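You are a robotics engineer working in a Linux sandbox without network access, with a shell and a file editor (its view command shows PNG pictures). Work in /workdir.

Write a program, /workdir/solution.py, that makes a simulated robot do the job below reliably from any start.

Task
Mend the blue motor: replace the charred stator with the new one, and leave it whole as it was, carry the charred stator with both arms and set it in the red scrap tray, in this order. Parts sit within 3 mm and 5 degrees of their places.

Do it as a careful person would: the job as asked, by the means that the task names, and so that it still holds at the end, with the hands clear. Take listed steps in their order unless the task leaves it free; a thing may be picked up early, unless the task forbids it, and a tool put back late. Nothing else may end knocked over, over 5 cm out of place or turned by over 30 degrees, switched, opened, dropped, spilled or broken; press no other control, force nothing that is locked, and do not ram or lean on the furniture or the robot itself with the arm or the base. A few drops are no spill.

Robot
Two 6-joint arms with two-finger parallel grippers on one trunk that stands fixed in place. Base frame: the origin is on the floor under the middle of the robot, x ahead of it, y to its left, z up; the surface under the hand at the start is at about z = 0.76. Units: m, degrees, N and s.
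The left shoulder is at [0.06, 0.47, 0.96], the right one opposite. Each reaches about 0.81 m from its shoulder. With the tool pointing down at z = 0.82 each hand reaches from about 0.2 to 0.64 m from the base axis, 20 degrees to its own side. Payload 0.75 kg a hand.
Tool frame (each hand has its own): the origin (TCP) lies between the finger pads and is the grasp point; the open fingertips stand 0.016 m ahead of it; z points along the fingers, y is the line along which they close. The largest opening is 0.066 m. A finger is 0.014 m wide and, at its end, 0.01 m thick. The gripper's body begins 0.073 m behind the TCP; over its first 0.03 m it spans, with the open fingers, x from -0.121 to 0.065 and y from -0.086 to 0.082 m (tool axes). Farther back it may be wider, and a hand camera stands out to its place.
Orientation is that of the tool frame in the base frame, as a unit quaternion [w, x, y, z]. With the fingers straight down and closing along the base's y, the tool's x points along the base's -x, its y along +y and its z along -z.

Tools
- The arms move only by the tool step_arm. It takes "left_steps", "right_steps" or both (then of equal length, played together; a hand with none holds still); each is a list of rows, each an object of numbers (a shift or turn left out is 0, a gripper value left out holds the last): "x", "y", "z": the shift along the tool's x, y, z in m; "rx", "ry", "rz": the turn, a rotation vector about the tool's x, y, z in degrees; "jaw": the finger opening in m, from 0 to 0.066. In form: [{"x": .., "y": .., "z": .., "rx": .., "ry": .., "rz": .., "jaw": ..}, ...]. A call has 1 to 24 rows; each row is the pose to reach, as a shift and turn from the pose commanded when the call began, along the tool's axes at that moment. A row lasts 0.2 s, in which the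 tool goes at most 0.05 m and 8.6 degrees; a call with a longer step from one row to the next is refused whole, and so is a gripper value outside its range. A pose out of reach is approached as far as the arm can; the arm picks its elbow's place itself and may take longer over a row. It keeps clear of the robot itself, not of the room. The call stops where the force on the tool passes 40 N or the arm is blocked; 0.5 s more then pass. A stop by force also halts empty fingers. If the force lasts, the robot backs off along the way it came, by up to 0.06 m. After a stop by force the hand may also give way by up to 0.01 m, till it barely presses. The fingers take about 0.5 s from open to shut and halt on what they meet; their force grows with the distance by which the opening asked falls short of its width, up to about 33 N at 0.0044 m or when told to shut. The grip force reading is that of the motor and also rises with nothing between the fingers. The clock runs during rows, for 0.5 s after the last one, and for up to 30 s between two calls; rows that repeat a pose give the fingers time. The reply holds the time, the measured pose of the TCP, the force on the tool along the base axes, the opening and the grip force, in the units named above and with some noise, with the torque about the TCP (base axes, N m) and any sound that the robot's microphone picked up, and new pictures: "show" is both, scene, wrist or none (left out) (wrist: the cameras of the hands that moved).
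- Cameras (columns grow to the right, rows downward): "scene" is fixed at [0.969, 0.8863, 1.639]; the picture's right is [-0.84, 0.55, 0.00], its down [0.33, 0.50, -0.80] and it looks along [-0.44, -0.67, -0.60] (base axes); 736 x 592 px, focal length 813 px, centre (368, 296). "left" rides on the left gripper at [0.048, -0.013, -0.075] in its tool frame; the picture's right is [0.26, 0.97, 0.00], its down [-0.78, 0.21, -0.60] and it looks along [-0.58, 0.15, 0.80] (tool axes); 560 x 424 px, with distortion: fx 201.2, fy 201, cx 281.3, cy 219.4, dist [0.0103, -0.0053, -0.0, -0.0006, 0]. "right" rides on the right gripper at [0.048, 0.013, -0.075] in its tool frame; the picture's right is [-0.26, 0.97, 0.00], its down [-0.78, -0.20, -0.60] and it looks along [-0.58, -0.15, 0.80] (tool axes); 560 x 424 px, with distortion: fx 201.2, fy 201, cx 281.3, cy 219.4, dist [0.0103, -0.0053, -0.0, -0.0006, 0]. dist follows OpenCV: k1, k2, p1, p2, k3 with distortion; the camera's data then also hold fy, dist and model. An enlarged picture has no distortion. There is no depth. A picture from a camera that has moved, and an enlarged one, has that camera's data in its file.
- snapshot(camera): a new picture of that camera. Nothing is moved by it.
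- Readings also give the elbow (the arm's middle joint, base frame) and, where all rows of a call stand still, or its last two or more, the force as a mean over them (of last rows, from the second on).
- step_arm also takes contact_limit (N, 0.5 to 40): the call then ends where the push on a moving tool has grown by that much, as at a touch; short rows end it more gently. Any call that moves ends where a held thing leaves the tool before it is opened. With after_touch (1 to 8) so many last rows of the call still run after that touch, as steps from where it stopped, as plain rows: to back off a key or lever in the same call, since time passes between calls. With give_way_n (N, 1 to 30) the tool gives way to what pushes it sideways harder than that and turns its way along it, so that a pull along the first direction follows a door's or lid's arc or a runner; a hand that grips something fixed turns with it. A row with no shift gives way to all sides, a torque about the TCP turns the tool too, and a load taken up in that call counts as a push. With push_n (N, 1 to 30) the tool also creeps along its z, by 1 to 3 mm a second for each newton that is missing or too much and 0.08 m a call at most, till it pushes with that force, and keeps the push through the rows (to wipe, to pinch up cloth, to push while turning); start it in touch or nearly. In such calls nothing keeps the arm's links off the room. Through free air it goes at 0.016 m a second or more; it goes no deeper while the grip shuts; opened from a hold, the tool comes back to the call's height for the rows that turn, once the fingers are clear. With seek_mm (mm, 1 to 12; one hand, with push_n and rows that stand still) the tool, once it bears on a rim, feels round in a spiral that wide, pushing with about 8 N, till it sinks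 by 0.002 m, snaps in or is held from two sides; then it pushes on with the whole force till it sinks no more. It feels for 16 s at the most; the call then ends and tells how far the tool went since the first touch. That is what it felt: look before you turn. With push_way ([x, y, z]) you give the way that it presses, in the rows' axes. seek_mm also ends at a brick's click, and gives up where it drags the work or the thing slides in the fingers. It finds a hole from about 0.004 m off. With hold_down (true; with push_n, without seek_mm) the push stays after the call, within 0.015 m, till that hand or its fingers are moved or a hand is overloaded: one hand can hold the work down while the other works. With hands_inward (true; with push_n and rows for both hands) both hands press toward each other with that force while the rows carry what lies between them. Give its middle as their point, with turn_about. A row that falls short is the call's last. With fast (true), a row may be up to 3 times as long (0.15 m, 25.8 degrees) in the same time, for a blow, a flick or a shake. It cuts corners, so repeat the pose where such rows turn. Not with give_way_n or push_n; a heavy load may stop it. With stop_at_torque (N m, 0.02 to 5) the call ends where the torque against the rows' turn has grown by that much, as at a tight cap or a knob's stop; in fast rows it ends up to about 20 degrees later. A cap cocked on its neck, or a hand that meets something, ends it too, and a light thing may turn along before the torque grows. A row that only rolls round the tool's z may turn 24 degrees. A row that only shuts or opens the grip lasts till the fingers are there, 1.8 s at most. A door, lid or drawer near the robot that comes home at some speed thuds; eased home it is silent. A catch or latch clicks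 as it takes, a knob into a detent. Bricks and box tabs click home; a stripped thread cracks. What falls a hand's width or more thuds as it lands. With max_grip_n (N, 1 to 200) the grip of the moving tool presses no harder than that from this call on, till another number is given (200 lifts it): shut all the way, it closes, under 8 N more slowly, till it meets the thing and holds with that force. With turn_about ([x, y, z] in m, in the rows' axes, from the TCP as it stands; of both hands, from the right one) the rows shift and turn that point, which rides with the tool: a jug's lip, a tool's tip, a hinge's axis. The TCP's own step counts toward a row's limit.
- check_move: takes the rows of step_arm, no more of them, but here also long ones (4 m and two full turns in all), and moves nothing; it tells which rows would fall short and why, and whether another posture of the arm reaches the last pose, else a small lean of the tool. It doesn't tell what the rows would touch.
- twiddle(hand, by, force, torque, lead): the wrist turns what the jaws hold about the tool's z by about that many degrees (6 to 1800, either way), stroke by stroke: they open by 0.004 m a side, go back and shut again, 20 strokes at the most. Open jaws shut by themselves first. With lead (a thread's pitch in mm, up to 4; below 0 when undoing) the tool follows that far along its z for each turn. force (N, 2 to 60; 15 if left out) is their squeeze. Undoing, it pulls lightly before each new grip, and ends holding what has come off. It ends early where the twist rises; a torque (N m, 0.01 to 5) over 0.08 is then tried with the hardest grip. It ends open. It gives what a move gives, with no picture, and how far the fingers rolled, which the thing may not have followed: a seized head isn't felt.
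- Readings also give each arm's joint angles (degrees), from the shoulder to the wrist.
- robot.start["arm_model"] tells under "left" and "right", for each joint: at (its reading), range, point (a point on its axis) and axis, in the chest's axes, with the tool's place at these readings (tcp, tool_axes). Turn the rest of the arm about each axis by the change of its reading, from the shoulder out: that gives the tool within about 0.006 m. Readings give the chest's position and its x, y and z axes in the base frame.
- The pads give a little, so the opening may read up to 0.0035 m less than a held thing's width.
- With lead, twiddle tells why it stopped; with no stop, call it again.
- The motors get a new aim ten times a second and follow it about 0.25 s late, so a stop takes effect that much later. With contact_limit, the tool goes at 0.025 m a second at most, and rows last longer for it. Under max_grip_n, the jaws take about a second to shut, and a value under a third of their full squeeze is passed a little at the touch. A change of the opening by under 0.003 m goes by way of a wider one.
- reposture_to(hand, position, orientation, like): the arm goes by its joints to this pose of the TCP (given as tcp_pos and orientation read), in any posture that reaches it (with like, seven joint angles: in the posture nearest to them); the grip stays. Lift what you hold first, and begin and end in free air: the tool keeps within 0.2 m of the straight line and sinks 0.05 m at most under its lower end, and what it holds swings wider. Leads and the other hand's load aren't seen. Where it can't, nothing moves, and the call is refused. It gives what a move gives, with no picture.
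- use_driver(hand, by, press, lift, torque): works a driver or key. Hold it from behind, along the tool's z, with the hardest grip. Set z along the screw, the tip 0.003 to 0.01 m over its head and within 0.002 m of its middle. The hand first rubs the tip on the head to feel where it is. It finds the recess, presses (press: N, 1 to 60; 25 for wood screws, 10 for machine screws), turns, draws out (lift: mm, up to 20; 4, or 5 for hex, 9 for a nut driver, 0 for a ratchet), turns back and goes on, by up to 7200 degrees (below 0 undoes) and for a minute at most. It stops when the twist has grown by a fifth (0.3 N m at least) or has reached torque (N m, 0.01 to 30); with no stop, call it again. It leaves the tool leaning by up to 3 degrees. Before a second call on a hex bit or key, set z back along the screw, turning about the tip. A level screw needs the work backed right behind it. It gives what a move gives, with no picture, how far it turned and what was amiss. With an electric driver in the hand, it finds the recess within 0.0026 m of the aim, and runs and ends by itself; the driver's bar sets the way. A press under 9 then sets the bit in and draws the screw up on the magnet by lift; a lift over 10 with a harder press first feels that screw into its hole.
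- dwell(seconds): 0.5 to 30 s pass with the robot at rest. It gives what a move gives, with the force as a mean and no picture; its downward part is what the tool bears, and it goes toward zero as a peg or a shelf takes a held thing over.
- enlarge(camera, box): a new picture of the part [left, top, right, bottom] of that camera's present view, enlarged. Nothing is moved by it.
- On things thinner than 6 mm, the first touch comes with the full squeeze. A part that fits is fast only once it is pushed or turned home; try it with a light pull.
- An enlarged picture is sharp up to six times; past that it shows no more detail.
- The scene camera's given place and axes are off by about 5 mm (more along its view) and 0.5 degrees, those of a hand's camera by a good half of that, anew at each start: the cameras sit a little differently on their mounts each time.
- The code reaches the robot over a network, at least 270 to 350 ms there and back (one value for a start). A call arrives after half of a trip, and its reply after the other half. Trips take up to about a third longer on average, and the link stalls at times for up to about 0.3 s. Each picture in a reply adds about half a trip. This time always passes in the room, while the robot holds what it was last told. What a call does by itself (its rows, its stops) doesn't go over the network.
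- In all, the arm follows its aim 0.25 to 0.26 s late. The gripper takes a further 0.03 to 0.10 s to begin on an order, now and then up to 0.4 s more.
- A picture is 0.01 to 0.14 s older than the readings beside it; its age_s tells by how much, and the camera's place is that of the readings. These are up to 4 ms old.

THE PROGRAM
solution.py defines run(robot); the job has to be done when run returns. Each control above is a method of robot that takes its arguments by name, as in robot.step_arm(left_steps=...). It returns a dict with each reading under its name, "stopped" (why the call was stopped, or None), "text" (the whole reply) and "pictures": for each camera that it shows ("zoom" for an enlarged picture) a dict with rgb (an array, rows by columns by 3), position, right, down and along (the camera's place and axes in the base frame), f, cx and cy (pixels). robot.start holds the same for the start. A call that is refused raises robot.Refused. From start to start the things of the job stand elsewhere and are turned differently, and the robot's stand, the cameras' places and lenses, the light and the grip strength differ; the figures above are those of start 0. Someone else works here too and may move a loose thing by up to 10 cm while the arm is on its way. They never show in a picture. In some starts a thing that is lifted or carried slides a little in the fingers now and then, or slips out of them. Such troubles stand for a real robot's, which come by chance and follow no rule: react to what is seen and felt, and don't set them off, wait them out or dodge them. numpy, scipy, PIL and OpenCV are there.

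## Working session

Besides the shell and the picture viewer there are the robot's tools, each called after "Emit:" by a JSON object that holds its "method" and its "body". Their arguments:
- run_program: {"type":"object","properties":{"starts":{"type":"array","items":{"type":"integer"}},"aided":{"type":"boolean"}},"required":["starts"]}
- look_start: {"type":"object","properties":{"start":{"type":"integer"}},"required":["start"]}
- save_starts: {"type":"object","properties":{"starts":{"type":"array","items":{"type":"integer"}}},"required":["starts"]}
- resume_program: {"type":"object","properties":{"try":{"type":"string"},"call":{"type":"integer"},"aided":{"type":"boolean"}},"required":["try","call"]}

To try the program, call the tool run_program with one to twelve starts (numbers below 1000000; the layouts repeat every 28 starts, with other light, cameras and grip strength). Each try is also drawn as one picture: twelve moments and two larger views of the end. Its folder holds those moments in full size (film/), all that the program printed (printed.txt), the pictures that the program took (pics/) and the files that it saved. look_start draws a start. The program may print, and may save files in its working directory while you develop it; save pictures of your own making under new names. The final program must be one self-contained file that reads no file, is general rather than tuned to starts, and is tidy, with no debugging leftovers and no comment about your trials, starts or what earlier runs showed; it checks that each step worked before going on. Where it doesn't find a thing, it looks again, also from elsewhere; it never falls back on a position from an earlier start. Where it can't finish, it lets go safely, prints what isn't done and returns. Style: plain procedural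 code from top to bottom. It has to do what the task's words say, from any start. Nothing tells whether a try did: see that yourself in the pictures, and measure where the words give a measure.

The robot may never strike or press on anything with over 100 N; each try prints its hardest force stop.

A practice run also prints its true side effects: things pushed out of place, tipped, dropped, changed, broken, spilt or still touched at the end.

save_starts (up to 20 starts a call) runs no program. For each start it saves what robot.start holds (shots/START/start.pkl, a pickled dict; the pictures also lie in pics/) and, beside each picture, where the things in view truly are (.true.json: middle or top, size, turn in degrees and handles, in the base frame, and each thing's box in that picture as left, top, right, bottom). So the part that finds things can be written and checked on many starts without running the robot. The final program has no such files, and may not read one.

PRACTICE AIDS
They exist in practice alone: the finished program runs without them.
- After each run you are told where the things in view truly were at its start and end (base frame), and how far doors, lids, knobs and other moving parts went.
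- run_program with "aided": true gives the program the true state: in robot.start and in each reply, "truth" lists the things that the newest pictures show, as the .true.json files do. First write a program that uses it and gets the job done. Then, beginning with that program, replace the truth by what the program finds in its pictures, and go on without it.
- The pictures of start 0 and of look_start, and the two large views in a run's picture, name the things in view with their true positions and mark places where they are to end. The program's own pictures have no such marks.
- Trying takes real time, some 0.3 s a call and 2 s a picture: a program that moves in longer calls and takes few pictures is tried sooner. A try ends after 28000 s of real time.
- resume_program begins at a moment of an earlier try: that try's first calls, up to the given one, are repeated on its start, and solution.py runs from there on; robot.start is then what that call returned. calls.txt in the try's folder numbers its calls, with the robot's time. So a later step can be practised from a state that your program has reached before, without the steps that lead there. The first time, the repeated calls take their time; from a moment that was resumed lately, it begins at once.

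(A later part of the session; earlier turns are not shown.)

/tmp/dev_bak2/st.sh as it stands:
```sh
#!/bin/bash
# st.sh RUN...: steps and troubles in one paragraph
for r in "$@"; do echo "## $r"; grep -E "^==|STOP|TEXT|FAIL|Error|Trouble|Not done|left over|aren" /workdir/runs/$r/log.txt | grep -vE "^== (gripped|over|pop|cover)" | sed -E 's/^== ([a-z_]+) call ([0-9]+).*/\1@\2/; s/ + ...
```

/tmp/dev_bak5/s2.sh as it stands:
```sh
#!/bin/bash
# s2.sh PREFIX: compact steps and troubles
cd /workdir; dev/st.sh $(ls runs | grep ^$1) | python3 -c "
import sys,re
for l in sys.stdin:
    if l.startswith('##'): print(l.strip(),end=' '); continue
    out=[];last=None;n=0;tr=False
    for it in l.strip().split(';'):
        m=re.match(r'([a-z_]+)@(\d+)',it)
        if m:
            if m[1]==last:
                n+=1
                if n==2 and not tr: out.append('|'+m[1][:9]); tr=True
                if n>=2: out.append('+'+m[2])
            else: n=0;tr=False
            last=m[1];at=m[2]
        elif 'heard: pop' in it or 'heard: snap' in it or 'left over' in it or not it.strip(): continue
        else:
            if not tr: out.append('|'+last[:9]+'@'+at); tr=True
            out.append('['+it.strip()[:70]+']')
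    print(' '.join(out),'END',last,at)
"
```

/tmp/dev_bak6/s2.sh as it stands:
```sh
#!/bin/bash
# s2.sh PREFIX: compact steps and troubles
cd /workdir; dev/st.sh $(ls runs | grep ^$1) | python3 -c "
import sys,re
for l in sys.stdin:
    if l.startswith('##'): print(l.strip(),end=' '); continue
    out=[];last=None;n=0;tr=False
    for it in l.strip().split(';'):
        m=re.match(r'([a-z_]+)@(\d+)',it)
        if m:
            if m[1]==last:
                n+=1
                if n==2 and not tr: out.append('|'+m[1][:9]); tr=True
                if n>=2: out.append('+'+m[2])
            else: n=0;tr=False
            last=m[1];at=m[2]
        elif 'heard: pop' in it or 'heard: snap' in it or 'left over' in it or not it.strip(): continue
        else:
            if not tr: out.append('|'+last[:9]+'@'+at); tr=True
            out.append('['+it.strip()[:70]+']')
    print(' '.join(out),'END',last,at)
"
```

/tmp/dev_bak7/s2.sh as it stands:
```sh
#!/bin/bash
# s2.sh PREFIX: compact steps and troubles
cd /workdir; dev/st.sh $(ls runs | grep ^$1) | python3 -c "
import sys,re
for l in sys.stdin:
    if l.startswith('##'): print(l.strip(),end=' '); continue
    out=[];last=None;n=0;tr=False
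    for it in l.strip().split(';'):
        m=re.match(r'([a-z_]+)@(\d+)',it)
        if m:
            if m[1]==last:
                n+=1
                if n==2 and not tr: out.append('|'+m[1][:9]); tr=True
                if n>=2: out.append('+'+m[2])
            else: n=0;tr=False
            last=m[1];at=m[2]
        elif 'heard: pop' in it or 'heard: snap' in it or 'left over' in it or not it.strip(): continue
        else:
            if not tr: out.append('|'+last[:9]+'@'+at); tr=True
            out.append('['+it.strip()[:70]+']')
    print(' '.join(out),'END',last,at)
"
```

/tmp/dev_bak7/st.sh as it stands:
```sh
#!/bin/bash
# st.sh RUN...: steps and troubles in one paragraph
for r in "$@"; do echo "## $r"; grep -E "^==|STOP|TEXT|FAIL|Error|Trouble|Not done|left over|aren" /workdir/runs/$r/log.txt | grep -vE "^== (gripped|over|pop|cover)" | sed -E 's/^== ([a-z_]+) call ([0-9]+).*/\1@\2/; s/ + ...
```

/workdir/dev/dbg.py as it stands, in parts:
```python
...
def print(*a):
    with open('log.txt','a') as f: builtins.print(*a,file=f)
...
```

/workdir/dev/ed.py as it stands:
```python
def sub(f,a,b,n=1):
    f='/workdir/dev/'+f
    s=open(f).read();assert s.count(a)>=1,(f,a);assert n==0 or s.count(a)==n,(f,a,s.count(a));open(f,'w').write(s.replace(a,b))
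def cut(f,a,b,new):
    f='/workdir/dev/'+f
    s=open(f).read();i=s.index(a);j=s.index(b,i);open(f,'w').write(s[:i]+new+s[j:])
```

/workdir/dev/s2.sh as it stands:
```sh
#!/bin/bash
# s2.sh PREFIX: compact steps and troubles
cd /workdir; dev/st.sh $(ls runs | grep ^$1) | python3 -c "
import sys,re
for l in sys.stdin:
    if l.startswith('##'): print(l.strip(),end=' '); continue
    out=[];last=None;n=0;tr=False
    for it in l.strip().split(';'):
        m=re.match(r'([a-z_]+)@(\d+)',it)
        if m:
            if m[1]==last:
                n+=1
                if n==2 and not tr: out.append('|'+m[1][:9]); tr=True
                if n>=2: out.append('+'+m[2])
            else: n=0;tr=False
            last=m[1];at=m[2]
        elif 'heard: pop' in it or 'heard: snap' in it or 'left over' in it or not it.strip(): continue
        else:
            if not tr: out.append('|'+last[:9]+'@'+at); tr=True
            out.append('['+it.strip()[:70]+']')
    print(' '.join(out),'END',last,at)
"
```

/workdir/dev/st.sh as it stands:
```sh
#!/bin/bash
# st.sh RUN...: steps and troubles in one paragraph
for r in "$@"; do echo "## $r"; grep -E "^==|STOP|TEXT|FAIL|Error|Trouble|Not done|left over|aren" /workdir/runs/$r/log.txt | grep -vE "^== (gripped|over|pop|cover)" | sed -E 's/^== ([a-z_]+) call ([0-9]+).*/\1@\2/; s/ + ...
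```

```bash
cd /workdir/dev; PYTHONPATH=. python3 /tmp/e.py; ./s2.sh 052; cd ..; for r in runs/052_*; do echo $r $(tail -1 $r/log.txt | cut -c1-60); grep "== end" $r/log.txt | cut -c1-330; done
```

```text
## 052_start103  END end 474
## 052_start104  END end 514
## 052_start108  END end 599
## 052_start109 |open_moto@46 [STOP 115.8 stopped in row 2 (right hand): the held thing left the tool] [the commanded pose is now the measured one] [Trouble: the cover doesn't come off] +123 |close_mot@260 [Trouble: the right hand doesn't see the cover] +330 END end 520
## 052_start111  END end 461
## 052_start113 |put_in_ne@150 [STOP 313.9 stopped in row 11 (left hand): the held thing left the tool] [the commanded pose is now the measured one] END end 480
## 052_start114  END end 470
## 052_start116 |open_moto@61 [Trouble: the cover slipped out of the fingers] [STOP 188.6 stopped in row 9 (right hand): the held thing left the tool] [the commanded pose is now the measured one] [Trouble: the cover slipped out of the fingers] +130 +164 |make_way@379 [Trouble: the charred stator has been moved] +425 END end 532
## 052_start118 |push_rest +64 |clear_res +353 |tray_home@458 [left hand out of reach, approached as far as the arm can: row 1 (row 1] [short by 0.0 m and 3.0 degree] END end 495
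## 052_start119 |open_moto@61 [STOP 155.8 stopped in row 23 (right hand): the held thing left the too] [the commanded pose is now the measured one] [heard: thud] [Trouble: the cover slipped out of the fingers] END end 458
## 052_start122  END end 476
## 052_start128 |close_mot@526 [Trouble: the cover doesn't come up] +749 END end 949
runs/052_start103 The motor is mended and the charred stator is in the tray.
== end call 474 t=879.8 top  [ 0.561 -0.245  0.796] y-94 t0 | bott [ 0.561 -0.245  0.76 ] y-94 t0 | char [0.56   0.187  0.7635] y-76 t0 | new  [ 0.561  -0.245   0.7645] y-92 t0 | rest [ 0.527 -0.017  0.76 ] y-61 t0 | red  [0.574  0.208  0.7595] y-100 t0
runs/052_start104 The motor is mended and the charred stator is in the tray.
== end call 514 t=859.1 top  [ 0.568 -0.224  0.796] y-90 t0 | bott [ 0.568 -0.224  0.76 ] y-89 t0 | char [0.552  0.192  0.7635] y-68 t0 | new  [ 0.568  -0.224   0.7645] y-88 t0 | rest [ 0.531 -0.019  0.76 ] y-68 t0 | red  [0.565  0.216  0.7595] y-92 t0
runs/052_start108 The motor is mended and the charred stator is in the tray.
== end call 599 t=1061.7 top  [ 0.507 -0.198  0.796] y-98 t0 | bott [ 0.507 -0.198  0.76 ] y-98 t0 | char [0.492  0.223  0.7635] y-74 t0 | new  [ 0.507  -0.198   0.7645] y-99 t0 | rest [0.522 0.012 0.76 ] y-108 t0 | red  [0.507  0.249  0.7595] y-95 t0
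runs/052_start109 The motor is mended and the charred stator is in the tray.
== end call 520 t=872.4 top  [ 0.504 -0.188  0.796] y-79 t0 | bott [ 0.504 -0.188  0.76 ] y-79 t0 | char [0.521  0.252  0.7635] y-55 t0 | new  [ 0.504  -0.188   0.7645] y-78 t0 | rest [0.532 0.039 0.76 ] y-80 t0 | red  [0.534  0.272  0.7595] y-99 t0
runs/052_start111 The motor is mended and the charred stator is in the tray.
== end call 461 t=820.5 top  [ 0.497 -0.25   0.796] y-95 t0 | bott [ 0.497 -0.25   0.76 ] y-95 t0 | char [0.503  0.161  0.7635] y-91 t0 | new  [ 0.497  -0.25    0.7645] y-94 t0 | rest [ 0.475 -0.05   0.76 ] y-81 t0 | red  [0.52   0.178  0.7595] y-105 t0
runs/052_start113 The motor is mended and the charred stator is in the tray.
== end call 480 t=820.6 top  [ 0.527 -0.19   0.796] y-90 t0 | bott [ 0.527 -0.19   0.76 ] y-90 t0 | char [0.501  0.201  0.7635] y-61 t0 | new  [ 0.526  -0.191   0.7645] y-89 t0 | rest [0.54  0.019 0.76 ] y-79 t0 | red  [0.507  0.225  0.7595] y-92 t0
runs/052_start114 The motor is mended and the charred stator is in the tray.
== end call 470 t=803.0 top  [ 0.478 -0.225  0.796] y-98 t0 | bott [ 0.478 -0.225  0.76 ] y-98 t0 | char [0.517  0.269  0.7635] y-69 t0 | new  [ 0.478  -0.225   0.7645] y-98 t0 | rest [0.501 0.019 0.76 ] y-74 t0 | red  [0.526  0.292  0.7595] y-87 t0
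runs/052_start116 The motor is mended and the charred stator is in the tray.
== end call 532 t=916.1 top  [ 0.506 -0.208  0.796] y-96 t0 | bott [ 0.506 -0.208  0.76 ] y-96 t0 | char [0.52   0.209  0.7635] y-67 t0 | new  [ 0.506  -0.208   0.7645] y-95 t0 | rest [ 0.532 -0.003  0.76 ] y-77 t0 | red  [0.525  0.236  0.7595] y-79 t0
runs/052_start118 The motor is mended and the charred stator is in the tray.
== end call 495 t=865.8 top  [ 0.507 -0.207  0.796] y-95 t0 | bott [ 0.507 -0.207  0.76 ] y-94 t0 | char [0.533  0.25   0.7635] y-73 t0 | new  [ 0.507  -0.207   0.7645] y-94 t0 | rest [0.506 0.022 0.76 ] y-119 t0 | red  [0.544  0.273  0.7595] y-92 t0
runs/052_start119 The motor is mended and the charred stator is in the tray.
== end call 458 t=794.0 top  [ 0.503 -0.207  0.796] y-73 t0 | bott [ 0.503 -0.207  0.76 ] y-73 t0 | char [0.506  0.23   0.7635] y-53 t0 | new  [ 0.503  -0.207   0.7645] y-74 t0 | rest [0.528 0.028 0.76 ] y-80 t0 | red  [0.517  0.254  0.7595] y-96 t0
runs/052_start122 The motor is mended and the charred stator is in the tray.
== end call 476 t=830.6 top  [ 0.551 -0.238  0.796] y-96 t0 | bott [ 0.551 -0.238  0.76 ] y-97 t0 | char [0.588  0.256  0.7635] y-67 t0 | new  [ 0.551  -0.238   0.7645] y-98 t0 | rest [0.53  0.024 0.76 ] y-77 t0 | red  [0.596  0.28   0.7595] y-86 t0
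runs/052_start128 The motor is mended and the charred stator is in the tray.
== end call 949 t=1625.6 top  [ 0.589 -0.269  0.796] y-111 t0 | bott [ 0.589 -0.269  0.76 ] y-112 t0 | char [0.6    0.245  0.7635] y-92 t0 | new  [ 0.589  -0.269   0.7645] y-115 t0 | rest [ 0.566 -0.016  0.76 ] y-69 t0 | red  [0.613  0.268  0.7595] y-91 t0
```

```bash
cd /workdir; python3 - <<'E'
import glob,re,numpy as np
np.set_printoptions(precision=1,suppress=True)
for r in sorted(glob.glob('runs/052_*')):
    d={}
    for l in open(r+'/log.txt'):
        m=re.match(r'\s+fingers (\w+) ([\d.]+) \[(.*)\] ([\d.]+)',l)
        if m: d.setdefault(m[1],[]).append((float(m[2]),*map(float,m[3].split()),float(m[4])))
    for h,v in d.items():
        v=np.array(v);s=f'{r[-3:]} {h[0]} start {v[0,1:4]} m{v[0,4]:.2f}'
        first=v[np.argmax(v[:,4]>=.97)];s+=f' first.97 #{np.argmax(v[:,4]>=.97)} {first[1:4]}'
        for lo,hi in ((.06,.07),(.037,.045)):
            w=v[(v[:,0]>lo)&(v[:,0]<hi)&(v[:,4]>.9)]
            if len(w): s+=f' | {hi} n{len(w)} {np.median(w[:,1:4],0)} sd{w[:,1:4].std(0)}'
        print(s)
E
```

```text
103 l start [ 0.3 -0.5  0.6] m0.93 first.97 #1 [-0.7 -1.3  0.3] | 0.07 n1 [ 0.3 -0.5  0.6] sd[0. 0. 0.] | 0.045 n17 [-1.  -1.4  0.2] sd[0.6 0.1 0.4]
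103 r start [ 1.2  0.3 -4.4] m0.98 first.97 #0 [ 1.2  0.3 -4.4] | 0.07 n17 [ 1.2  0.1 -3.6] sd[0.4 0.2 0.6] | 0.045 n12 [ 1.1  0.1 -3.2] sd[0.6 0.2 0.4]
104 l start [-0.2 -1.8  0.1] m0.99 first.97 #0 [-0.2 -1.8  0.1] | 0.07 n1 [-0.2 -1.8  0.1] sd[0. 0. 0.] | 0.045 n15 [-1.  -2.8 -0.3] sd[0.5 0.3 0.3]
104 r start [ 7.2 -4.9 -3.1] m0.64 first.97 #1 [-2.2 -1.   2.7] | 0.07 n17 [-4.  -1.3  2.7] sd[0.2 0.2 0.5] | 0.045 n8 [-3.6 -1.4  3.2] sd[0.6 0.1 0.5]
108 l start [-3.3 -1.9  1.3] m1.00 first.97 #0 [-3.3 -1.9  1.3] | 0.07 n1 [-3.3 -1.9  1.3] sd[0. 0. 0.] | 0.045 n13 [-2.6 -1.   2.5] sd[0.6 0.2 0.3]
108 r start [1.5 1.2 2.4] m1.00 first.97 #0 [1.5 1.2 2.4] | 0.07 n24 [1.8 1.9 2.7] sd[0.4 0.2 0.4] | 0.045 n10 [0.9 1.9 2.5] sd[0.5 0.2 0.4]
109 l start [ 1.7 -0.5  2.7] m1.00 first.97 #0 [ 1.7 -0.5  2.7] | 0.07 n1 [ 1.7 -0.5  2.7] sd[0. 0. 0.] | 0.045 n16 [ 2.3 -1.1  1.7] sd[0.5 0.2 0.4]
109 r start [-0.1  0.1  5.2] m0.98 first.97 #0 [-0.1  0.1  5.2] | 0.07 n27 [0.4 0.3 5.5] sd[0.3 0.4 0.5] | 0.045 n10 [-0.1  0.4  5.5] sd[0.5 0.2 0.6]
111 l start [-0.7  0.9  4.9] m0.78 first.97 #1 [ 0.9 -2.3 -0.5] | 0.045 n16 [ 0.9 -2.7 -0.5] sd[0.4 0.2 0.5]
111 r start [ 2.5  3.5 -0.2] m1.00 first.97 #0 [ 2.5  3.5 -0.2] | 0.07 n18 [2.5 3.1 0.3] sd[0.4 0.2 0.5] | 0.045 n13 [2.3 3.1 1.4] sd[0.6 0.3 0.6]
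113 l start [-1.3 -2.5 -2. ] m0.98 first.97 #0 [-1.3 -2.5 -2. ] | 0.07 n1 [-1.3 -2.5 -2. ] sd[0. 0. 0.] | 0.045 n16 [-1.1 -1.6 -0.8] sd[0.5 0.3 0.3]
113 r start [ 0.7 -1.8 -2.5] m1.00 first.97 #0 [ 0.7 -1.8 -2.5] | 0.07 n19 [ 0.4 -1.3 -2.1] sd[0.2 0.2 0.4] | 0.045 n12 [-0.2 -1.4 -1.4] sd[0.5 0.2 0.4]
114 l start [ 4.  -3.3 -4.6] m0.99 first.97 #0 [ 4.  -3.3 -4.6] | 0.07 n1 [ 4.  -3.3 -4.6] sd[0. 0. 0.] | 0.045 n10 [ 3.3 -2.8 -3.5] sd[0.5 0.3 0.8]
114 r start [-2.2 -0.4 -0.2] m1.00 first.97 #0 [-2.2 -0.4 -0.2] | 0.07 n21 [-2.6 -0.3  0. ] sd[0.4 0.4 0.4] | 0.045 n14 [-2.8 -0.4  0.4] sd[0.5 0.2 0.4]
116 l start [ 3.7 -3.  -4.2] m0.98 first.97 #0 [ 3.7 -3.  -4.2] | 0.07 n1 [ 3.7 -3.  -4.2] sd[0. 0. 0.] | 0.045 n17 [ 4.7 -2.1 -4.1] sd[0.6 0.3 0.4]
116 r start [-2.  -0.4  1.5] m0.99 first.97 #0 [-2.  -0.4  1.5] | 0.07 n21 [-1.5 -0.1  1.6] sd[0.3 0.2 0.3] | 0.045 n14 [-1.8  0.4  1.7] sd[0.7 0.2 0.6]
118 l start [-0.7 -1.5  3. ] m1.00 first.97 #0 [-0.7 -1.5  3. ] | 0.07 n1 [-0.7 -1.5  3. ] sd[0. 0. 0.] | 0.045 n17 [-1.3 -1.8  3.6] sd[0.4 0.2 0.5]
118 r start [-4.2 -1.7  0.9] m1.00 first.97 #0 [-4.2 -1.7  0.9] | 0.07 n22 [-4.7 -1.7  1.6] sd[0.3 0.2 0.5] | 0.045 n9 [-4.8 -1.9  1.9] sd[0.4 0.3 0.8]
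119 l start [ 2.1  0.3 -3.8] m1.00 first.97 #0 [ 2.1  0.3 -3.8] | 0.07 n1 [ 2.1  0.3 -3.8] sd[0. 0. 0.] | 0.045 n14 [ 2.8  0.1 -3.5] sd[0.4 0.2 0.4]
119 r start [ 0.2 -2.1 -2.4] m1.00 first.97 #0 [ 0.2 -2.1 -2.4] | 0.07 n18 [ 0.6 -2.2 -2.3] sd[0.3 0.2 0.4] | 0.045 n11 [ 0.3 -2.3 -2.3] sd[0.7 0.2 1. ]
122 l start [ 3.  -1.7  2.2] m0.92 first.97 #1 [ 4.4 -1.6  2.2] | 0.07 n1 [ 3.  -1.7  2.2] sd[0. 0. 0.] | 0.045 n16 [ 3.8 -1.9  1.8] sd[0.5 0.3 0.6]
122 r start [ 1.8 -0.2  0.4] m1.00 first.97 #0 [ 1.8 -0.2  0.4] | 0.07 n18 [ 2.2 -0.3  0.8] sd[0.3 0.2 0.5] | 0.045 n12 [ 1.9 -0.4  0.8] sd[0.4 0.5 0.4]
128 l start [-3.1 -0.1  4.2] m0.96 first.97 #3 [-2.1 -0.8  2. ] | 0.07 n1 [-3.1 -0.1  4.2] sd[0. 0. 0.] | 0.045 n15 [-3.9 -0.6  3.8] sd[0.6 0.2 0.4]
128 r start [ 0.8  4.  -3.8] m0.93 first.97 #1 [ 0.7  3.6 -3.1] | 0.07 n35 [ 0.8  3.6 -3.1] sd[0.3 0.4 0.6] | 0.045 n13 [ 0.4  3.7 -2.4] sd[0.4 0.2 0.4]
```

```bash
cd /workdir; cat dev/lg.sh; dev/st.sh 052_start128 052_start108 052_start109; echo; dev/lg.sh 052_start109 "== open_motor" "/== take_out/" 170 | grep -vE "fingers |^down" | head -70
```

```text
#!/bin/bash
# lg.sh RUN FROM [TO] [WIDTH]: a trimmed piece of a log
sed -n "/$2/,${3:-\$}p" /workdir/runs/$1/log.txt | sed -E 's/^(== [a-z_ ]+call [0-9]+ t=[0-9.]+).*/\1/; s/ +/ /g; s/\[ /[/g; s/ \]/]/g; s/([\[ -])0\./\1./g' | cut -c1-${4:-200}
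## 052_start128
get_bearings@0;clear_tray@21;clear_tray@36;push_rest_back@39;push_rest_back@60;open_motor@63; heard: pop;open_motor@111;take_out_charred@115;take_out_charred@164;put_in_new@169;put_in_new@222;turn_new@228;close_motor@258;left over 0.073;left over 0.056;left over 0.057;left over 0.056;put_in_new@383;turn_new@387;close_motor@395;left over 0.073;left over 0.073;left over 0.073;left over 0.056;put_in_new@514;turn_new@518;close_motor@526;left over 0.073;left over 0.056;left over 0.057;Trouble: the cover doesn't come up;close_motor@652;left over 0.073;left over 0.056; heard: snap;left over -0.001;close_motor@749;motor_home@752;motor_home@777;clear_rest@780;clear_rest@799;make_way@802;make_way@841;fetch_tray@846;fetch_tray@861;scrap_charred@864;scrap_charred@903;tray_home@909;tray_home@924;rest_home@927;rest_home@946;end@949;
## 052_start108
get_bearings@0;clear_tray@20;clear_tray@34;push_rest_back@37;push_rest_back@57;open_motor@60; heard: pop;open_motor@103;take_out_charred@107;take_out_charred@147;put_in_new@152;put_in_new@199;turn_new@205;close_motor@227;left over 0.073;left over 0.056;left over 0.057;left over 0.056;put_in_new@339;turn_new@343;close_motor@351; heard: snap;left over -0.001;close_motor@415;motor_home@418;motor_home@440;clear_rest@443;clear_rest@459;make_way@462;make_way@493;fetch_tray@498;fetch_tray@513;scrap_charred@516;scrap_charred@556;tray_home@562;tray_home@577;rest_home@580;rest_home@596;end@599;
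## 052_start109
get_bearings@0;clear_tray@20;push_rest_back@22;push_rest_back@43;open_motor@46; STOP 115.8 stopped in row 2 (right hand): the held thing left the tool; the commanded pose is now the measured one;Trouble: the cover doesn't come off;open_motor@82; heard: pop;open_motor@123;take_out_charred@127;take_out_charred@167;put_in_new@172;put_in_new@221;turn_new@227;close_motor@260;Trouble: the right hand doesn't see the cover;close_motor@275; heard: snap;left over -1.110;close_motor@330;motor_home@333;motor_home@360;clear_rest@363;clear_rest@379;make_way@382;make_way@413;fetch_tray@418;fetch_tray@433;scrap_charred@436;scrap_charred@475;tray_home@481;tray_home@496;rest_home@499;rest_home@517;end@520;

== open_motor call 46 t=67.1
 V 14 c48 scene motor 1.25 [.4988 -.1818 .7994] lean [-.1 .2]
 FOUND motor [.4974 -.1854 .796] y-81.0 t0.2 T top [.501 -.182 .796] y-81 t0
 V 15 c51 hand motor 1.26 [.5043 -.1825 .8] lean [-1.3 .5]
 V 16 c53 hand motor 1.22 [.5036 -.1834 .8002] lean [-1.2 .5]
 V 17 c55 hand motor 1.11 [.5015 -.1827 .8007] lean [-.2 .2]
hub r t=87.9 p=[.5035 -.1804 .8479] a=[-22 -8 -19] F=[-7 -4 14] o=0.0426 lag=[-2 -3 -8] w=35 23.4
 V 18 c61 scene motor 1.19 [.4991 -.1816 .7994] lean [-.2 .3]
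 FOUND gripped motor [.4976 -.1852 .796] y-81.5 t0.3 T top [.501 -.182 .796] y-81 t0
slide r t=94.9 p=[.4646 -.1541 .8488] a=[-22 -5 -12] F=[10 0 5] o=0.0424 lag=[-17 18 4] w=31 [.4476 -.1365 .8481]
slide r t=96.7 p=[.4538 -.1428 .8485] a=[-22 -5 -13] F=[5 -4 3] o=0.0424 lag=[-18 19 4] w=31 [.4476 -.1365 .8481]
slide r t=98.0 p=[.4534 -.1425 .8486] a=[-22 -5 -12] F=[9 -3 8] o=0.0424 lag=[-22 23 4] w=31 [.4476 -.1365 .8481]
slide r t=99.3 p=[.4435 -.1305 .8488] a=[-23 -5 -12] F=[10 0 6] o=0.0424 lag=[-17 16 4] w=31 [.4476 -.1365 .8481]
== pop call 67 t=100.7
 g 68 [.4361 -.1364 .7971] r F[2 2 -2] lag[2 1 9] o42.4 T top [.441 -.134 .796] y-76 t0 | bott [.441 -.134 .76] y-76 t0
 g 69 [.4348 -.1373 .7968] r F[1 4 -5] lag[3 2 14] o42.4 T top [.44 -.135 .796] y-76 t0 | bott [.44 -.135 .76] y-76 t0
 g 70 [.4338 -.1382 .7968] r F[3 4 -8] lag[4 3 19] o42.4 T top [.439 -.136 .796] y-75 t0 | bott [.439 -.136 .76] y-75 t0
 g 71 [.4316 -.1399 .7971] r F[3 2 -12] lag[6 5 24] o42.4 T top [.437 -.138 .796] y-75 t0 | bott [.437 -.138 .76] y-75 t0
 g 72 [.4304 -.141 .7968] r F[4 3 -14] lag[7 6 29] o42.4 T top [.435 -.139 .796] y-75 t0 | bott [.435 -.139 .76] y-75 t0
 g 73 [.4289 -.1424 .7969] r F[4 3 -17] lag[9 7 34] o42.4 T top [.434 -.141 .796] y-75 t0 | bott [.434 -.141 .76] y-75 t0
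 g 74 [.4271 -.1435 .7974] r F[2 2 -19] lag[11 8 39] o42.4 T top [.432 -.142 .796] y-75 t0 | bott [.432 -.142 .76] y-75 t0
 g 75 [.4266 -.1438 .7997] r F[3 2 -20] lag[11 9 41] o42.7 T top [.432 -.142 .796] y-75 t0 | bott [.432 -.142 .76] y-75 t0
 g 76 [.4268 -.1442 .8012] r F[5 4 -21] lag[11 9 45] o42.4 T top [.432 -.142 .796] y-75 t0 | bott [.432 -.142 .76] y-75 t0
 g 77 [.4267 -.1442 .8026] r F[8 5 -21] lag[11 9 48] o42.5 T top [.432 -.143 .796] y-75 t0 | bott [.432 -.143 .76] y-75 t0
 g 78 [.4267 -.1444 .8047] r F[9 7 -23] lag[11 9 51] o42.2 T top [.432 -.143 .796] y-75 t0 | bott [.432 -.143 .76] y-75 t0
 STOP 115.8 stopped in row 2 (right hand): the held thing left the tool; the commanded pose is now the measured one
Trouble: the cover doesn't come off
== open_motor call 82 t=120.5
 V 19 c85 scene motor 1.21 [.4317 -.1415 .7996] lean [-.1 .2]
 FOUND motor [.4299 -.145 .796] y-76.0 t0.2 T top [.433 -.143 .796] y-75 t0
 V 20 c88 hand motor 1.20 [.4325 -.1295 .8005] lean [-.5 -2.6]
 V 21 c90 hand motor 1.14 [.4293 -.1389 .7997] lean [.5 -.2]
 V 22 c92 hand motor 1.06 [.4306 -.14 .7994] lean [-.1 .2]
hub r t=142.2 p=[.4347 -.1374 .8463] a=[-11 2 12] F=[-3 -2 18] o=0.0428 lag=[-3 -1 -9] w=46 22.9
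 V 23 c98 scene motor 1.13 [.4319 -.142 .7991] lean [-.2 .3]
 FOUND gripped motor [.4303 -.145 .796] y-75.0 t0.4 T top [.433 -.143 .796] y-75 t0
slide r t=146.5 p=[.4378 -.1361 .8463] a=[-10 2 12] F=[-13 -10 7] o=0.0425 lag=[8 3 5] w=49 [.446 -.1336 .8466]
slide r t=147.8 p=[.4431 -.1327 .8463] a=[-11 2 12] F=[-10 -8 9] o=0.0425 lag=[9 1 5] w=48 [.446 -.1336 .8466]
== pop call 102 t=148.8
 g 103 [.4386 -.1403 .7964] r F[2 2 -1] lag[0 0 10] o42.5 T top [.442 -.138 .796] y-73 t0 | bott [.442 -.138 .76] y-73 t0
 g 104 [.4372 -.1416 .7963] r F[4 3 -4] lag[2 1 15] o42.5 T top [.44 -.139 .796] y-73 t0 | bott [.44 -.139 .76] y-73 t0
 g 105 [.4356 -.1428 .7966] r F[8 7 -7] lag[3 2 19] o42.5 T top [.439 -.141 .796] y-73 t0 | bott [.439 -.141 .76] y-73 t0
 g 106 [.4339 -.1444 .7966] r F[4 4 -9] lag[5 4 24] o42.5 T top [.437 -.142 .796] y-73 t0 | bott [.437 -.142 .76] y-73 t0
 g 107 [.4318 -.1462 .7964] r F[2 2 -12] lag[7 6 30] o42.5 T top [.435 -.144 .796] y-73 t0 | bott [.435 -.144 .76] y-73 t0
 g 108 [.4292 -.1483 .7966] r F[0 0 -19] lag[10 8 34] o42.5 T top [.432 -.147 .796] y-73 t0 | bott [.432 -.147 .76] y-73 t0
 TEXT 157.4 heard: pop
 g 109 [.4306 -.1476 .8081] r F[0 0 -8] lag[8 7 28] o42.5 T top [.433 -.146 .807] y-73 t1 | bott [.432 -.147 .76] y-73 t0
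 g 110 [.4331 -.1446 .8291] r F[8 7 -5] lag[5 4 25] o42.5 T top [.437 -.141 .828] y-73 t4 | bott [.432 -.147 .76] y-73 t0
 g 111 [.4291 -.1481 .8536] r F[0 1 -9] lag[6 5 27] o42.5 T top [.433 -.145 .853] y-73 t3 | bott [.432 -.147 .76] y-73 t0
 g 112 [.4316 -.1465 .895] r F[1 0 -8] lag[4 3 28] o42.5 T top [.435 -.144 .894] y-73 t3 | bott [.432 -.147 .76] y-73 t0
 g 113 [.4321 -.1464 .9313] r F[0 1 -8] lag[2 2 28] o42.5 T top [.436 -.143 .93] y-74 t3 | bott [.432 -.147 .76] y-73 t0
 g 115 [.4985 -.3776 .9414] r F[5 1 -4] lag[2 0 18] o42.5 T top [.5 -.371 .941] y-73 t5 | bott [.432 -.147 .76] y-73 t0
 g 116 [.4968 -.382 .8125] r F[1 0 1] lag[3 2 5] o42.5 T top [.499 -.375 .812] y-72 t4 | bott [.432 -.147 .76] y-73 t0
 g 117 [.4942 -.3808 .7843] r F[-4 -1 0] lag[6 2 8] o42.5 T top [.495 -.374 .784] y-72 t3 | bott [.432 -.147 .76] y-73 t0
 g 118 [.5001 -.3805 .7656] r F[1 0 0] lag[3 2 6] o42.5 T top [.501 -.373 .766] y-72 t3 | bott [.432 -.147 .76] y-73 t0
 g 119 [.4995 -.3792 .762] r F[1 0 3] lag[2 2 3] o42.5 T top [.5 -.372 .762] y-71 t1 | bott [.432 -.147 .76] y-73 t0
 g 120 [.5004 -.3784 .7598] r F[-3 0 9] lag[0 0 -1] o42.5 T top [.501 -.372 .76] y-72 t0 | bott [.432 -.147 .76] y-73 t0
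 g 121 [.5011 -.3783 .7597] r F[-3 -1 16] lag[-2 -1 -6] o42.5 T top [.502 -.372 .76] y-72 t0 | bott [.432 -.147 .76] y-73 t0
== open_motor call 123 t=188.4
 V 24 c126 scene cover 1.29 [.5001 -.3737 .7657] lean [-.1 .2]
 FOUND cover [.4978 -.3809 .76] y-73.0 t0.2 T top [.503 -.377 .76] y-72 t0
 V 25 c127 scene housing 1.22 [.4312 -.1449 .7641] lean [-.1 .1]
 FOUND housing [.4291 -.1488 .76] y-73.5 t0.1 T bott [.432 -.147 .76] y-73 t0
== take_out_charred call 127 t=193.0
```

View /workdir/runs/052_start119/film.png

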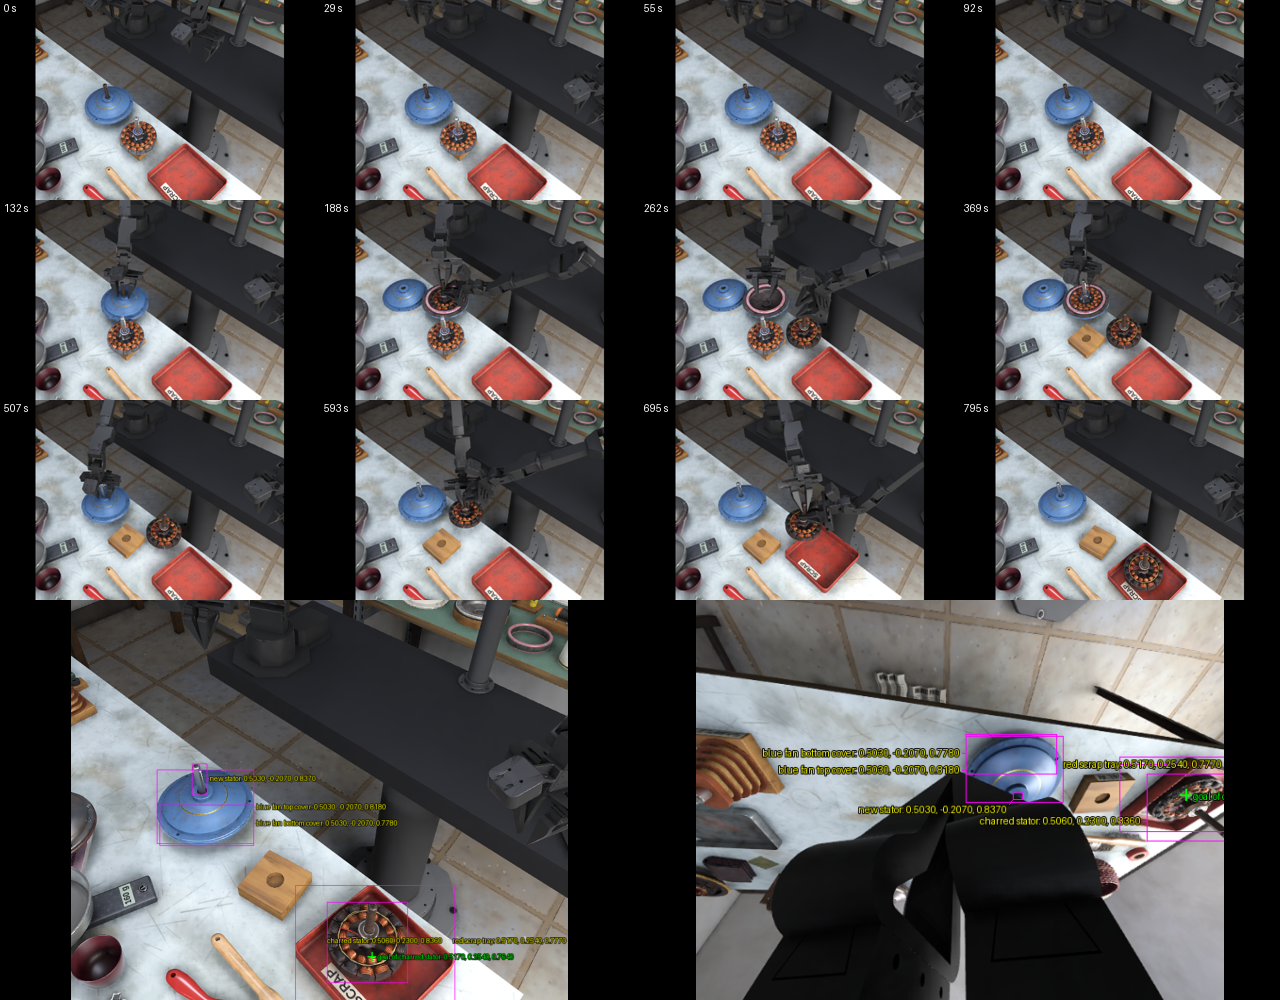

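```bash
cd /workdir; dev/lg.sh 052_start108 "== cover over" "/== motor_home/" 170 | grep -vE "fingers |^down" | awk 'NR<=75'
```

```text
== cover over call 255 t=456.3
 V 58 c256 scene cover 1.17 [.4243 -.1446 .9267] lean [-2.8 -2.9]
 FOUND cover [.4239 -.1453 .9261] y-91.4 t4.0 T top [.42 -.149 .927] y-90 t4
 hub [.422 -.1472 .9261]
 g 257 [.4229 -.1463 .9211] r F[-8 -7 -5] lag[2 4 11] o42.4 T top [.419 -.149 .922] y-89 t1 | bott [.42 -.147 .76] y-91 t0
 V 59 c258 scene cover 1.15 [.4224 -.1463 .9219] lean [.5 .1]
 FOUND cover [.4218 -.1473 .9211] y-90.0 t0.5 T top [.419 -.149 .923] y-89 t1
 hub [.4221 -.1472 .9211]
 g 259 [.4232 -.1422 .9208] r F[-4 -4 -4] lag[2 4 11] o42.4 T top [.42 -.145 .922] y-90 t1 | bott [.42 -.147 .76] y-91 t0
 V 60 c260 scene cover 1.14 [.424 -.1417 .9216] lean [-. .3]
 FOUND cover [.4234 -.1426 .9208] y-90.0 t0.3 T top [.42 -.145 .922] y-90 t1
 hub [.4234 -.1424 .9208]
 g 261 [.4245 -.1397 .9055] r F[1 1 0] lag[1 1 6] o42.4 T top [.422 -.141 .907] y-90 t1 | bott [.42 -.147 .76] y-91 t0
 g 262 [.4229 -.1422 .8851] r F[1 2 0] lag[2 1 7] o42.4 T top [.42 -.144 .887] y-89 t0 | bott [.42 -.147 .76] y-91 t0
 g 263 [.4231 -.1421 .8802] r F[1 2 0] lag[2 0 6] o42.4 T top [.42 -.144 .882] y-90 t0 | bott [.42 -.147 .76] y-91 t0
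 g 264 [.423 -.1437 .8725] r F[-3 -4 -3] lag[3 1 7] o42.4 T top [.42 -.146 .874] y-90 t1 | bott [.42 -.147 .76] y-91 t0
 g 265 [.4249 -.1422 .8696] r F[3 3 9] lag[1 0 4] o42.4 T top [.422 -.144 .871] y-90 t1 | bott [.42 -.147 .76] y-91 t0
 g 266 [.4257 -.1415 .8695] r F[4 3 13] lag[-1 -1 -2] o42.4 T top [.423 -.143 .871] y-90 t1 | bott [.42 -.147 .76] y-91 t0
 g 267 [.4251 -.1424 .8694] r F[-3 -3 13] lag[-2 -1 -7] o42.4 T top [.422 -.144 .871] y-90 t1 | bott [.42 -.147 .76] y-91 t0
left over .07339999999999991
 g 268 [.4213 -.1462 .867] r F[-4 -5 -3] lag[2 3 9] o42.4 T top [.418 -.148 .868] y-90 t3 | bott [.42 -.147 .76] y-91 t0
 g 269 [.423 -.1446 .8713] r F[-2 -2 -6] lag[3 4 21] o42.4 T top [.419 -.147 .873] y-90 t3 | bott [.42 -.147 .76] y-91 t0
 g 270 [.4243 -.1436 .877] r F[2 0 -8] lag[3 5 27] o42.4 T top [.421 -.146 .879] y-90 t3 | bott [.42 -.147 .76] y-91 t0
 g 271 [.4252 -.1422 .8856] r F[5 3 -6] lag[3 4 25] o42.4 T top [.422 -.144 .887] y-90 t1 | bott [.42 -.147 .76] y-91 t0
 V 61 c272 scene cover 1.18 [.4252 -.1409 .887] lean [.9 .8]
 FOUND cover [.4241 -.1425 .8856] y-89.5 t1.2 T top [.422 -.144 .887] y-90 t1
 hub [.4247 -.1419 .8856]
 g 273 [.4258 -.1407 .8844] r F[8 8 -4] lag[1 2 20] o42.4 T top [.423 -.143 .886] y-90 t1 | bott [.42 -.147 .76] y-91 t0
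 g 274 [.4243 -.1419 .8835] r F[5 4 -2] lag[1 2 15] o42.4 T top [.422 -.144 .885] y-90 t1 | bott [.42 -.147 .76] y-91 t0
 g 275 [.4233 -.1431 .881] r F[4 4 -1] lag[1 3 12] o42.4 T top [.421 -.145 .883] y-90 t1 | bott [.42 -.147 .76] y-91 t0
 g 276 [.4233 -.1429 .8782] r F[2 1 -1] lag[1 3 9] o42.4 T top [.421 -.145 .88] y-90 t1 | bott [.42 -.147 .76] y-91 t0
 g 277 [.4225 -.1436 .8728] r F[-5 -3 -3] lag[2 3 8] o42.4 T top [.42 -.146 .874] y-90 t2 | bott [.42 -.147 .76] y-91 t0
 g 278 [.4237 -.1425 .8688] r F[-2 -2 1] lag[1 3 6] o42.4 T top [.421 -.145 .87] y-90 t2 | bott [.42 -.147 .76] y-91 t0
 g 279 [.424 -.1425 .8623] r F[0 0 1] lag[1 3 7] o42.4 T top [.421 -.144 .864] y-90 t1 | bott [.42 -.147 .76] y-91 t0
 g 280 [.4249 -.1416 .8532] r F[2 1 11] lag[-1 2 0] o42.4 T top [.422 -.143 .855] y-90 t1 | bott [.42 -.147 .76] y-91 t0
 g 281 [.4273 -.1396 .8535] r F[-2 -2 24] lag[-4 -1 -17] o42.4 T top [.425 -.141 .855] y-90 t1 | bott [.42 -.147 .76] y-91 t0
 V 62 c282 scene cover 1.18 [.4277 -.1376 .8549] lean [.4 .3]
 FOUND cover [.4268 -.139 .8535] y-90.0 t0.5 T top [.425 -.141 .855] y-90 t1
 hub [.427 -.1388 .8535]
 g 283 [.4245 -.1413 .8532] r F[1 1 25] lag[-5 -3 -16] o42.4 T top [.422 -.143 .855] y-90 t1 | bott [.42 -.147 .76] y-91 t0
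 V 63 c284 scene cover 1.18 [.4255 -.1395 .8545] lean [.1 .2]
 FOUND cover [.4245 -.1409 .8532] y-90.0 t0.2 T top [.422 -.143 .855] y-90 t1
 hub [.4246 -.1408 .8532]
 g 285 [.4236 -.1418 .8531] r F[1 1 25] lag[-5 -4 -16] o42.4 T top [.422 -.144 .855] y-90 t1 | bott [.42 -.147 .76] y-91 t0
 V 64 c286 scene cover 1.17 [.4249 -.1405 .8543] lean [-.2 -.1]
 FOUND cover [.424 -.1417 .8531] y-90.0 t0.3 T top [.422 -.144 .855] y-91 t1
 hub [.4239 -.1418 .8531]
 g 287 [.4256 -.1403 .853] r F[1 2 36] lag[-7 -6 -26] o42.4 T top [.423 -.142 .855] y-91 t1 | bott [.42 -.147 .76] y-91 t0
left over .05699999999999994
 g 288 [.4225 -.1435 .8527] r F[-2 -3 17] lag[-4 -3 -12] o42.4 T top [.42 -.146 .854] y-91 t2 | bott [.421 -.147 .76] y-91 t0
 g 289 [.4206 -.1454 .8528] r F[-3 -3 5] lag[0 1 2] o42.4 T top [.418 -.149 .855] y-91 t3 | bott [.42 -.147 .76] y-91 t0
 g 290 [.4214 -.1446 .853] r F[3 2 -4] lag[2 4 16] o42.4 T top [.418 -.148 .855] y-91 t3 | bott [.42 -.147 .76] y-91 t0
 g 291 [.4221 -.1433 .8571] r F[2 1 -7] lag[5 6 26] o42.4 T top [.42 -.147 .859] y-91 t2 | bott [.42 -.147 .76] y-91 t0
 g 292 [.4243 -.1411 .8669] r F[3 4 -7] lag[5 6 26] o42.4 T top [.422 -.144 .868] y-91 t1 | bott [.42 -.147 .76] y-91 t0
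 V 65 c293 scene cover 1.13 [.4252 -.1404 .8685] lean [.5 .2]
 FOUND cover [.4241 -.1422 .8669] y-90.5 t0.6 T top [.422 -.144 .869] y-91 t1
 hub [.4244 -.142 .8669]
 g 294 [.4266 -.1397 .8685] r F[6 5 -4] lag[2 3 19] o42.4 T top [.425 -.142 .87] y-91 t0 | bott [.42 -.147 .76] y-91 t0
 g 295 [.4253 -.1415 .8642] r F[4 3 -4] lag[1 3 17] o42.4 T top [.423 -.143 .866] y-91 t1 | bott [.421 -.147 .76] y-91 t0
 g 296 [.424 -.1425 .8576] r F[2 1 0] lag[1 3 8] o42.4 T top [.422 -.144 .859] y-90 t1 | bott [.421 -.147 .76] y-91 t0
 g 297 [.426 -.1406 .8536] r F[-1 -1 15] lag[-1 0 -4] o42.4 T top [.424 -.142 .855] y-90 t1 | bott [.421 -.146 .76] y-91 t0
 g 298 [.4267 -.14 .8535] r F[-6 -6 26] lag[-4 -2 -20] o42.4 T top [.425 -.141 .855] y-91 t1 | bott [.421 -.146 .76] y-91 t0
 V 66 c299 scene cover 1.20 [.4282 -.1371 .855] lean [-1. -1.2]
 FOUND cover [.4271 -.1387 .8535] y-90.5 t1.6 T top [.425 -.141 .855] y-91 t2
 hub [.4264 -.1395 .8535]
 g 300 [.4239 -.1424 .8531] r F[-8 -7 24] lag[-4 -2 -20] o42.4 T top [.422 -.144 .855] y-91 t1 | bott [.421 -.146 .76] y-91 t0
 V 67 c301 scene cover 1.18 [.4252 -.1407 .8542] lean [-.1 .]
 FOUND cover [.4244 -.1419 .8531] y-90.5 t0.1 T top [.422 -.144 .854] y-91 t1
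 hub [.4244 -.1419 .8531]
 g 302 [.4277 -.1391 .8533] r F[-2 -1 40] lag[-8 -6 -30] o42.5 T top [.425 -.142 .855] y-91 t1 | bott [.421 -.146 .76] y-91 t0
left over .05729999999999991
 g 303 [.4241 -.1422 .8526] r F[-4 -3 19] lag[-5 -2 -15] o42.5 T top [.421 -.145 .854] y-90 t2 | bott [.421 -.146 .76] y-91 t0
 g 304 [.4177 -.1473 .8326] r F[2 2 -6] lag[4 5 19] o42.5 T top [.414 -.151 .834] y-90 t5 | bott [.421 -.146 .76] y-91 t0
 g 305 [.4238 -.1417 .8556] r F[2 1 -9] lag[5 5 25] o42.5 T top [.421 -.145 .857] y-91 t2 | bott [.421 -.146 .76] y-91 t0
 g 306 [.4272 -.1398 .8652] r F[0 0 -9] lag[4 5 27] o42.5 T top [.425 -.143 .867] y-91 t1 | bott [.421 -.146 .76] y-91 t0
```

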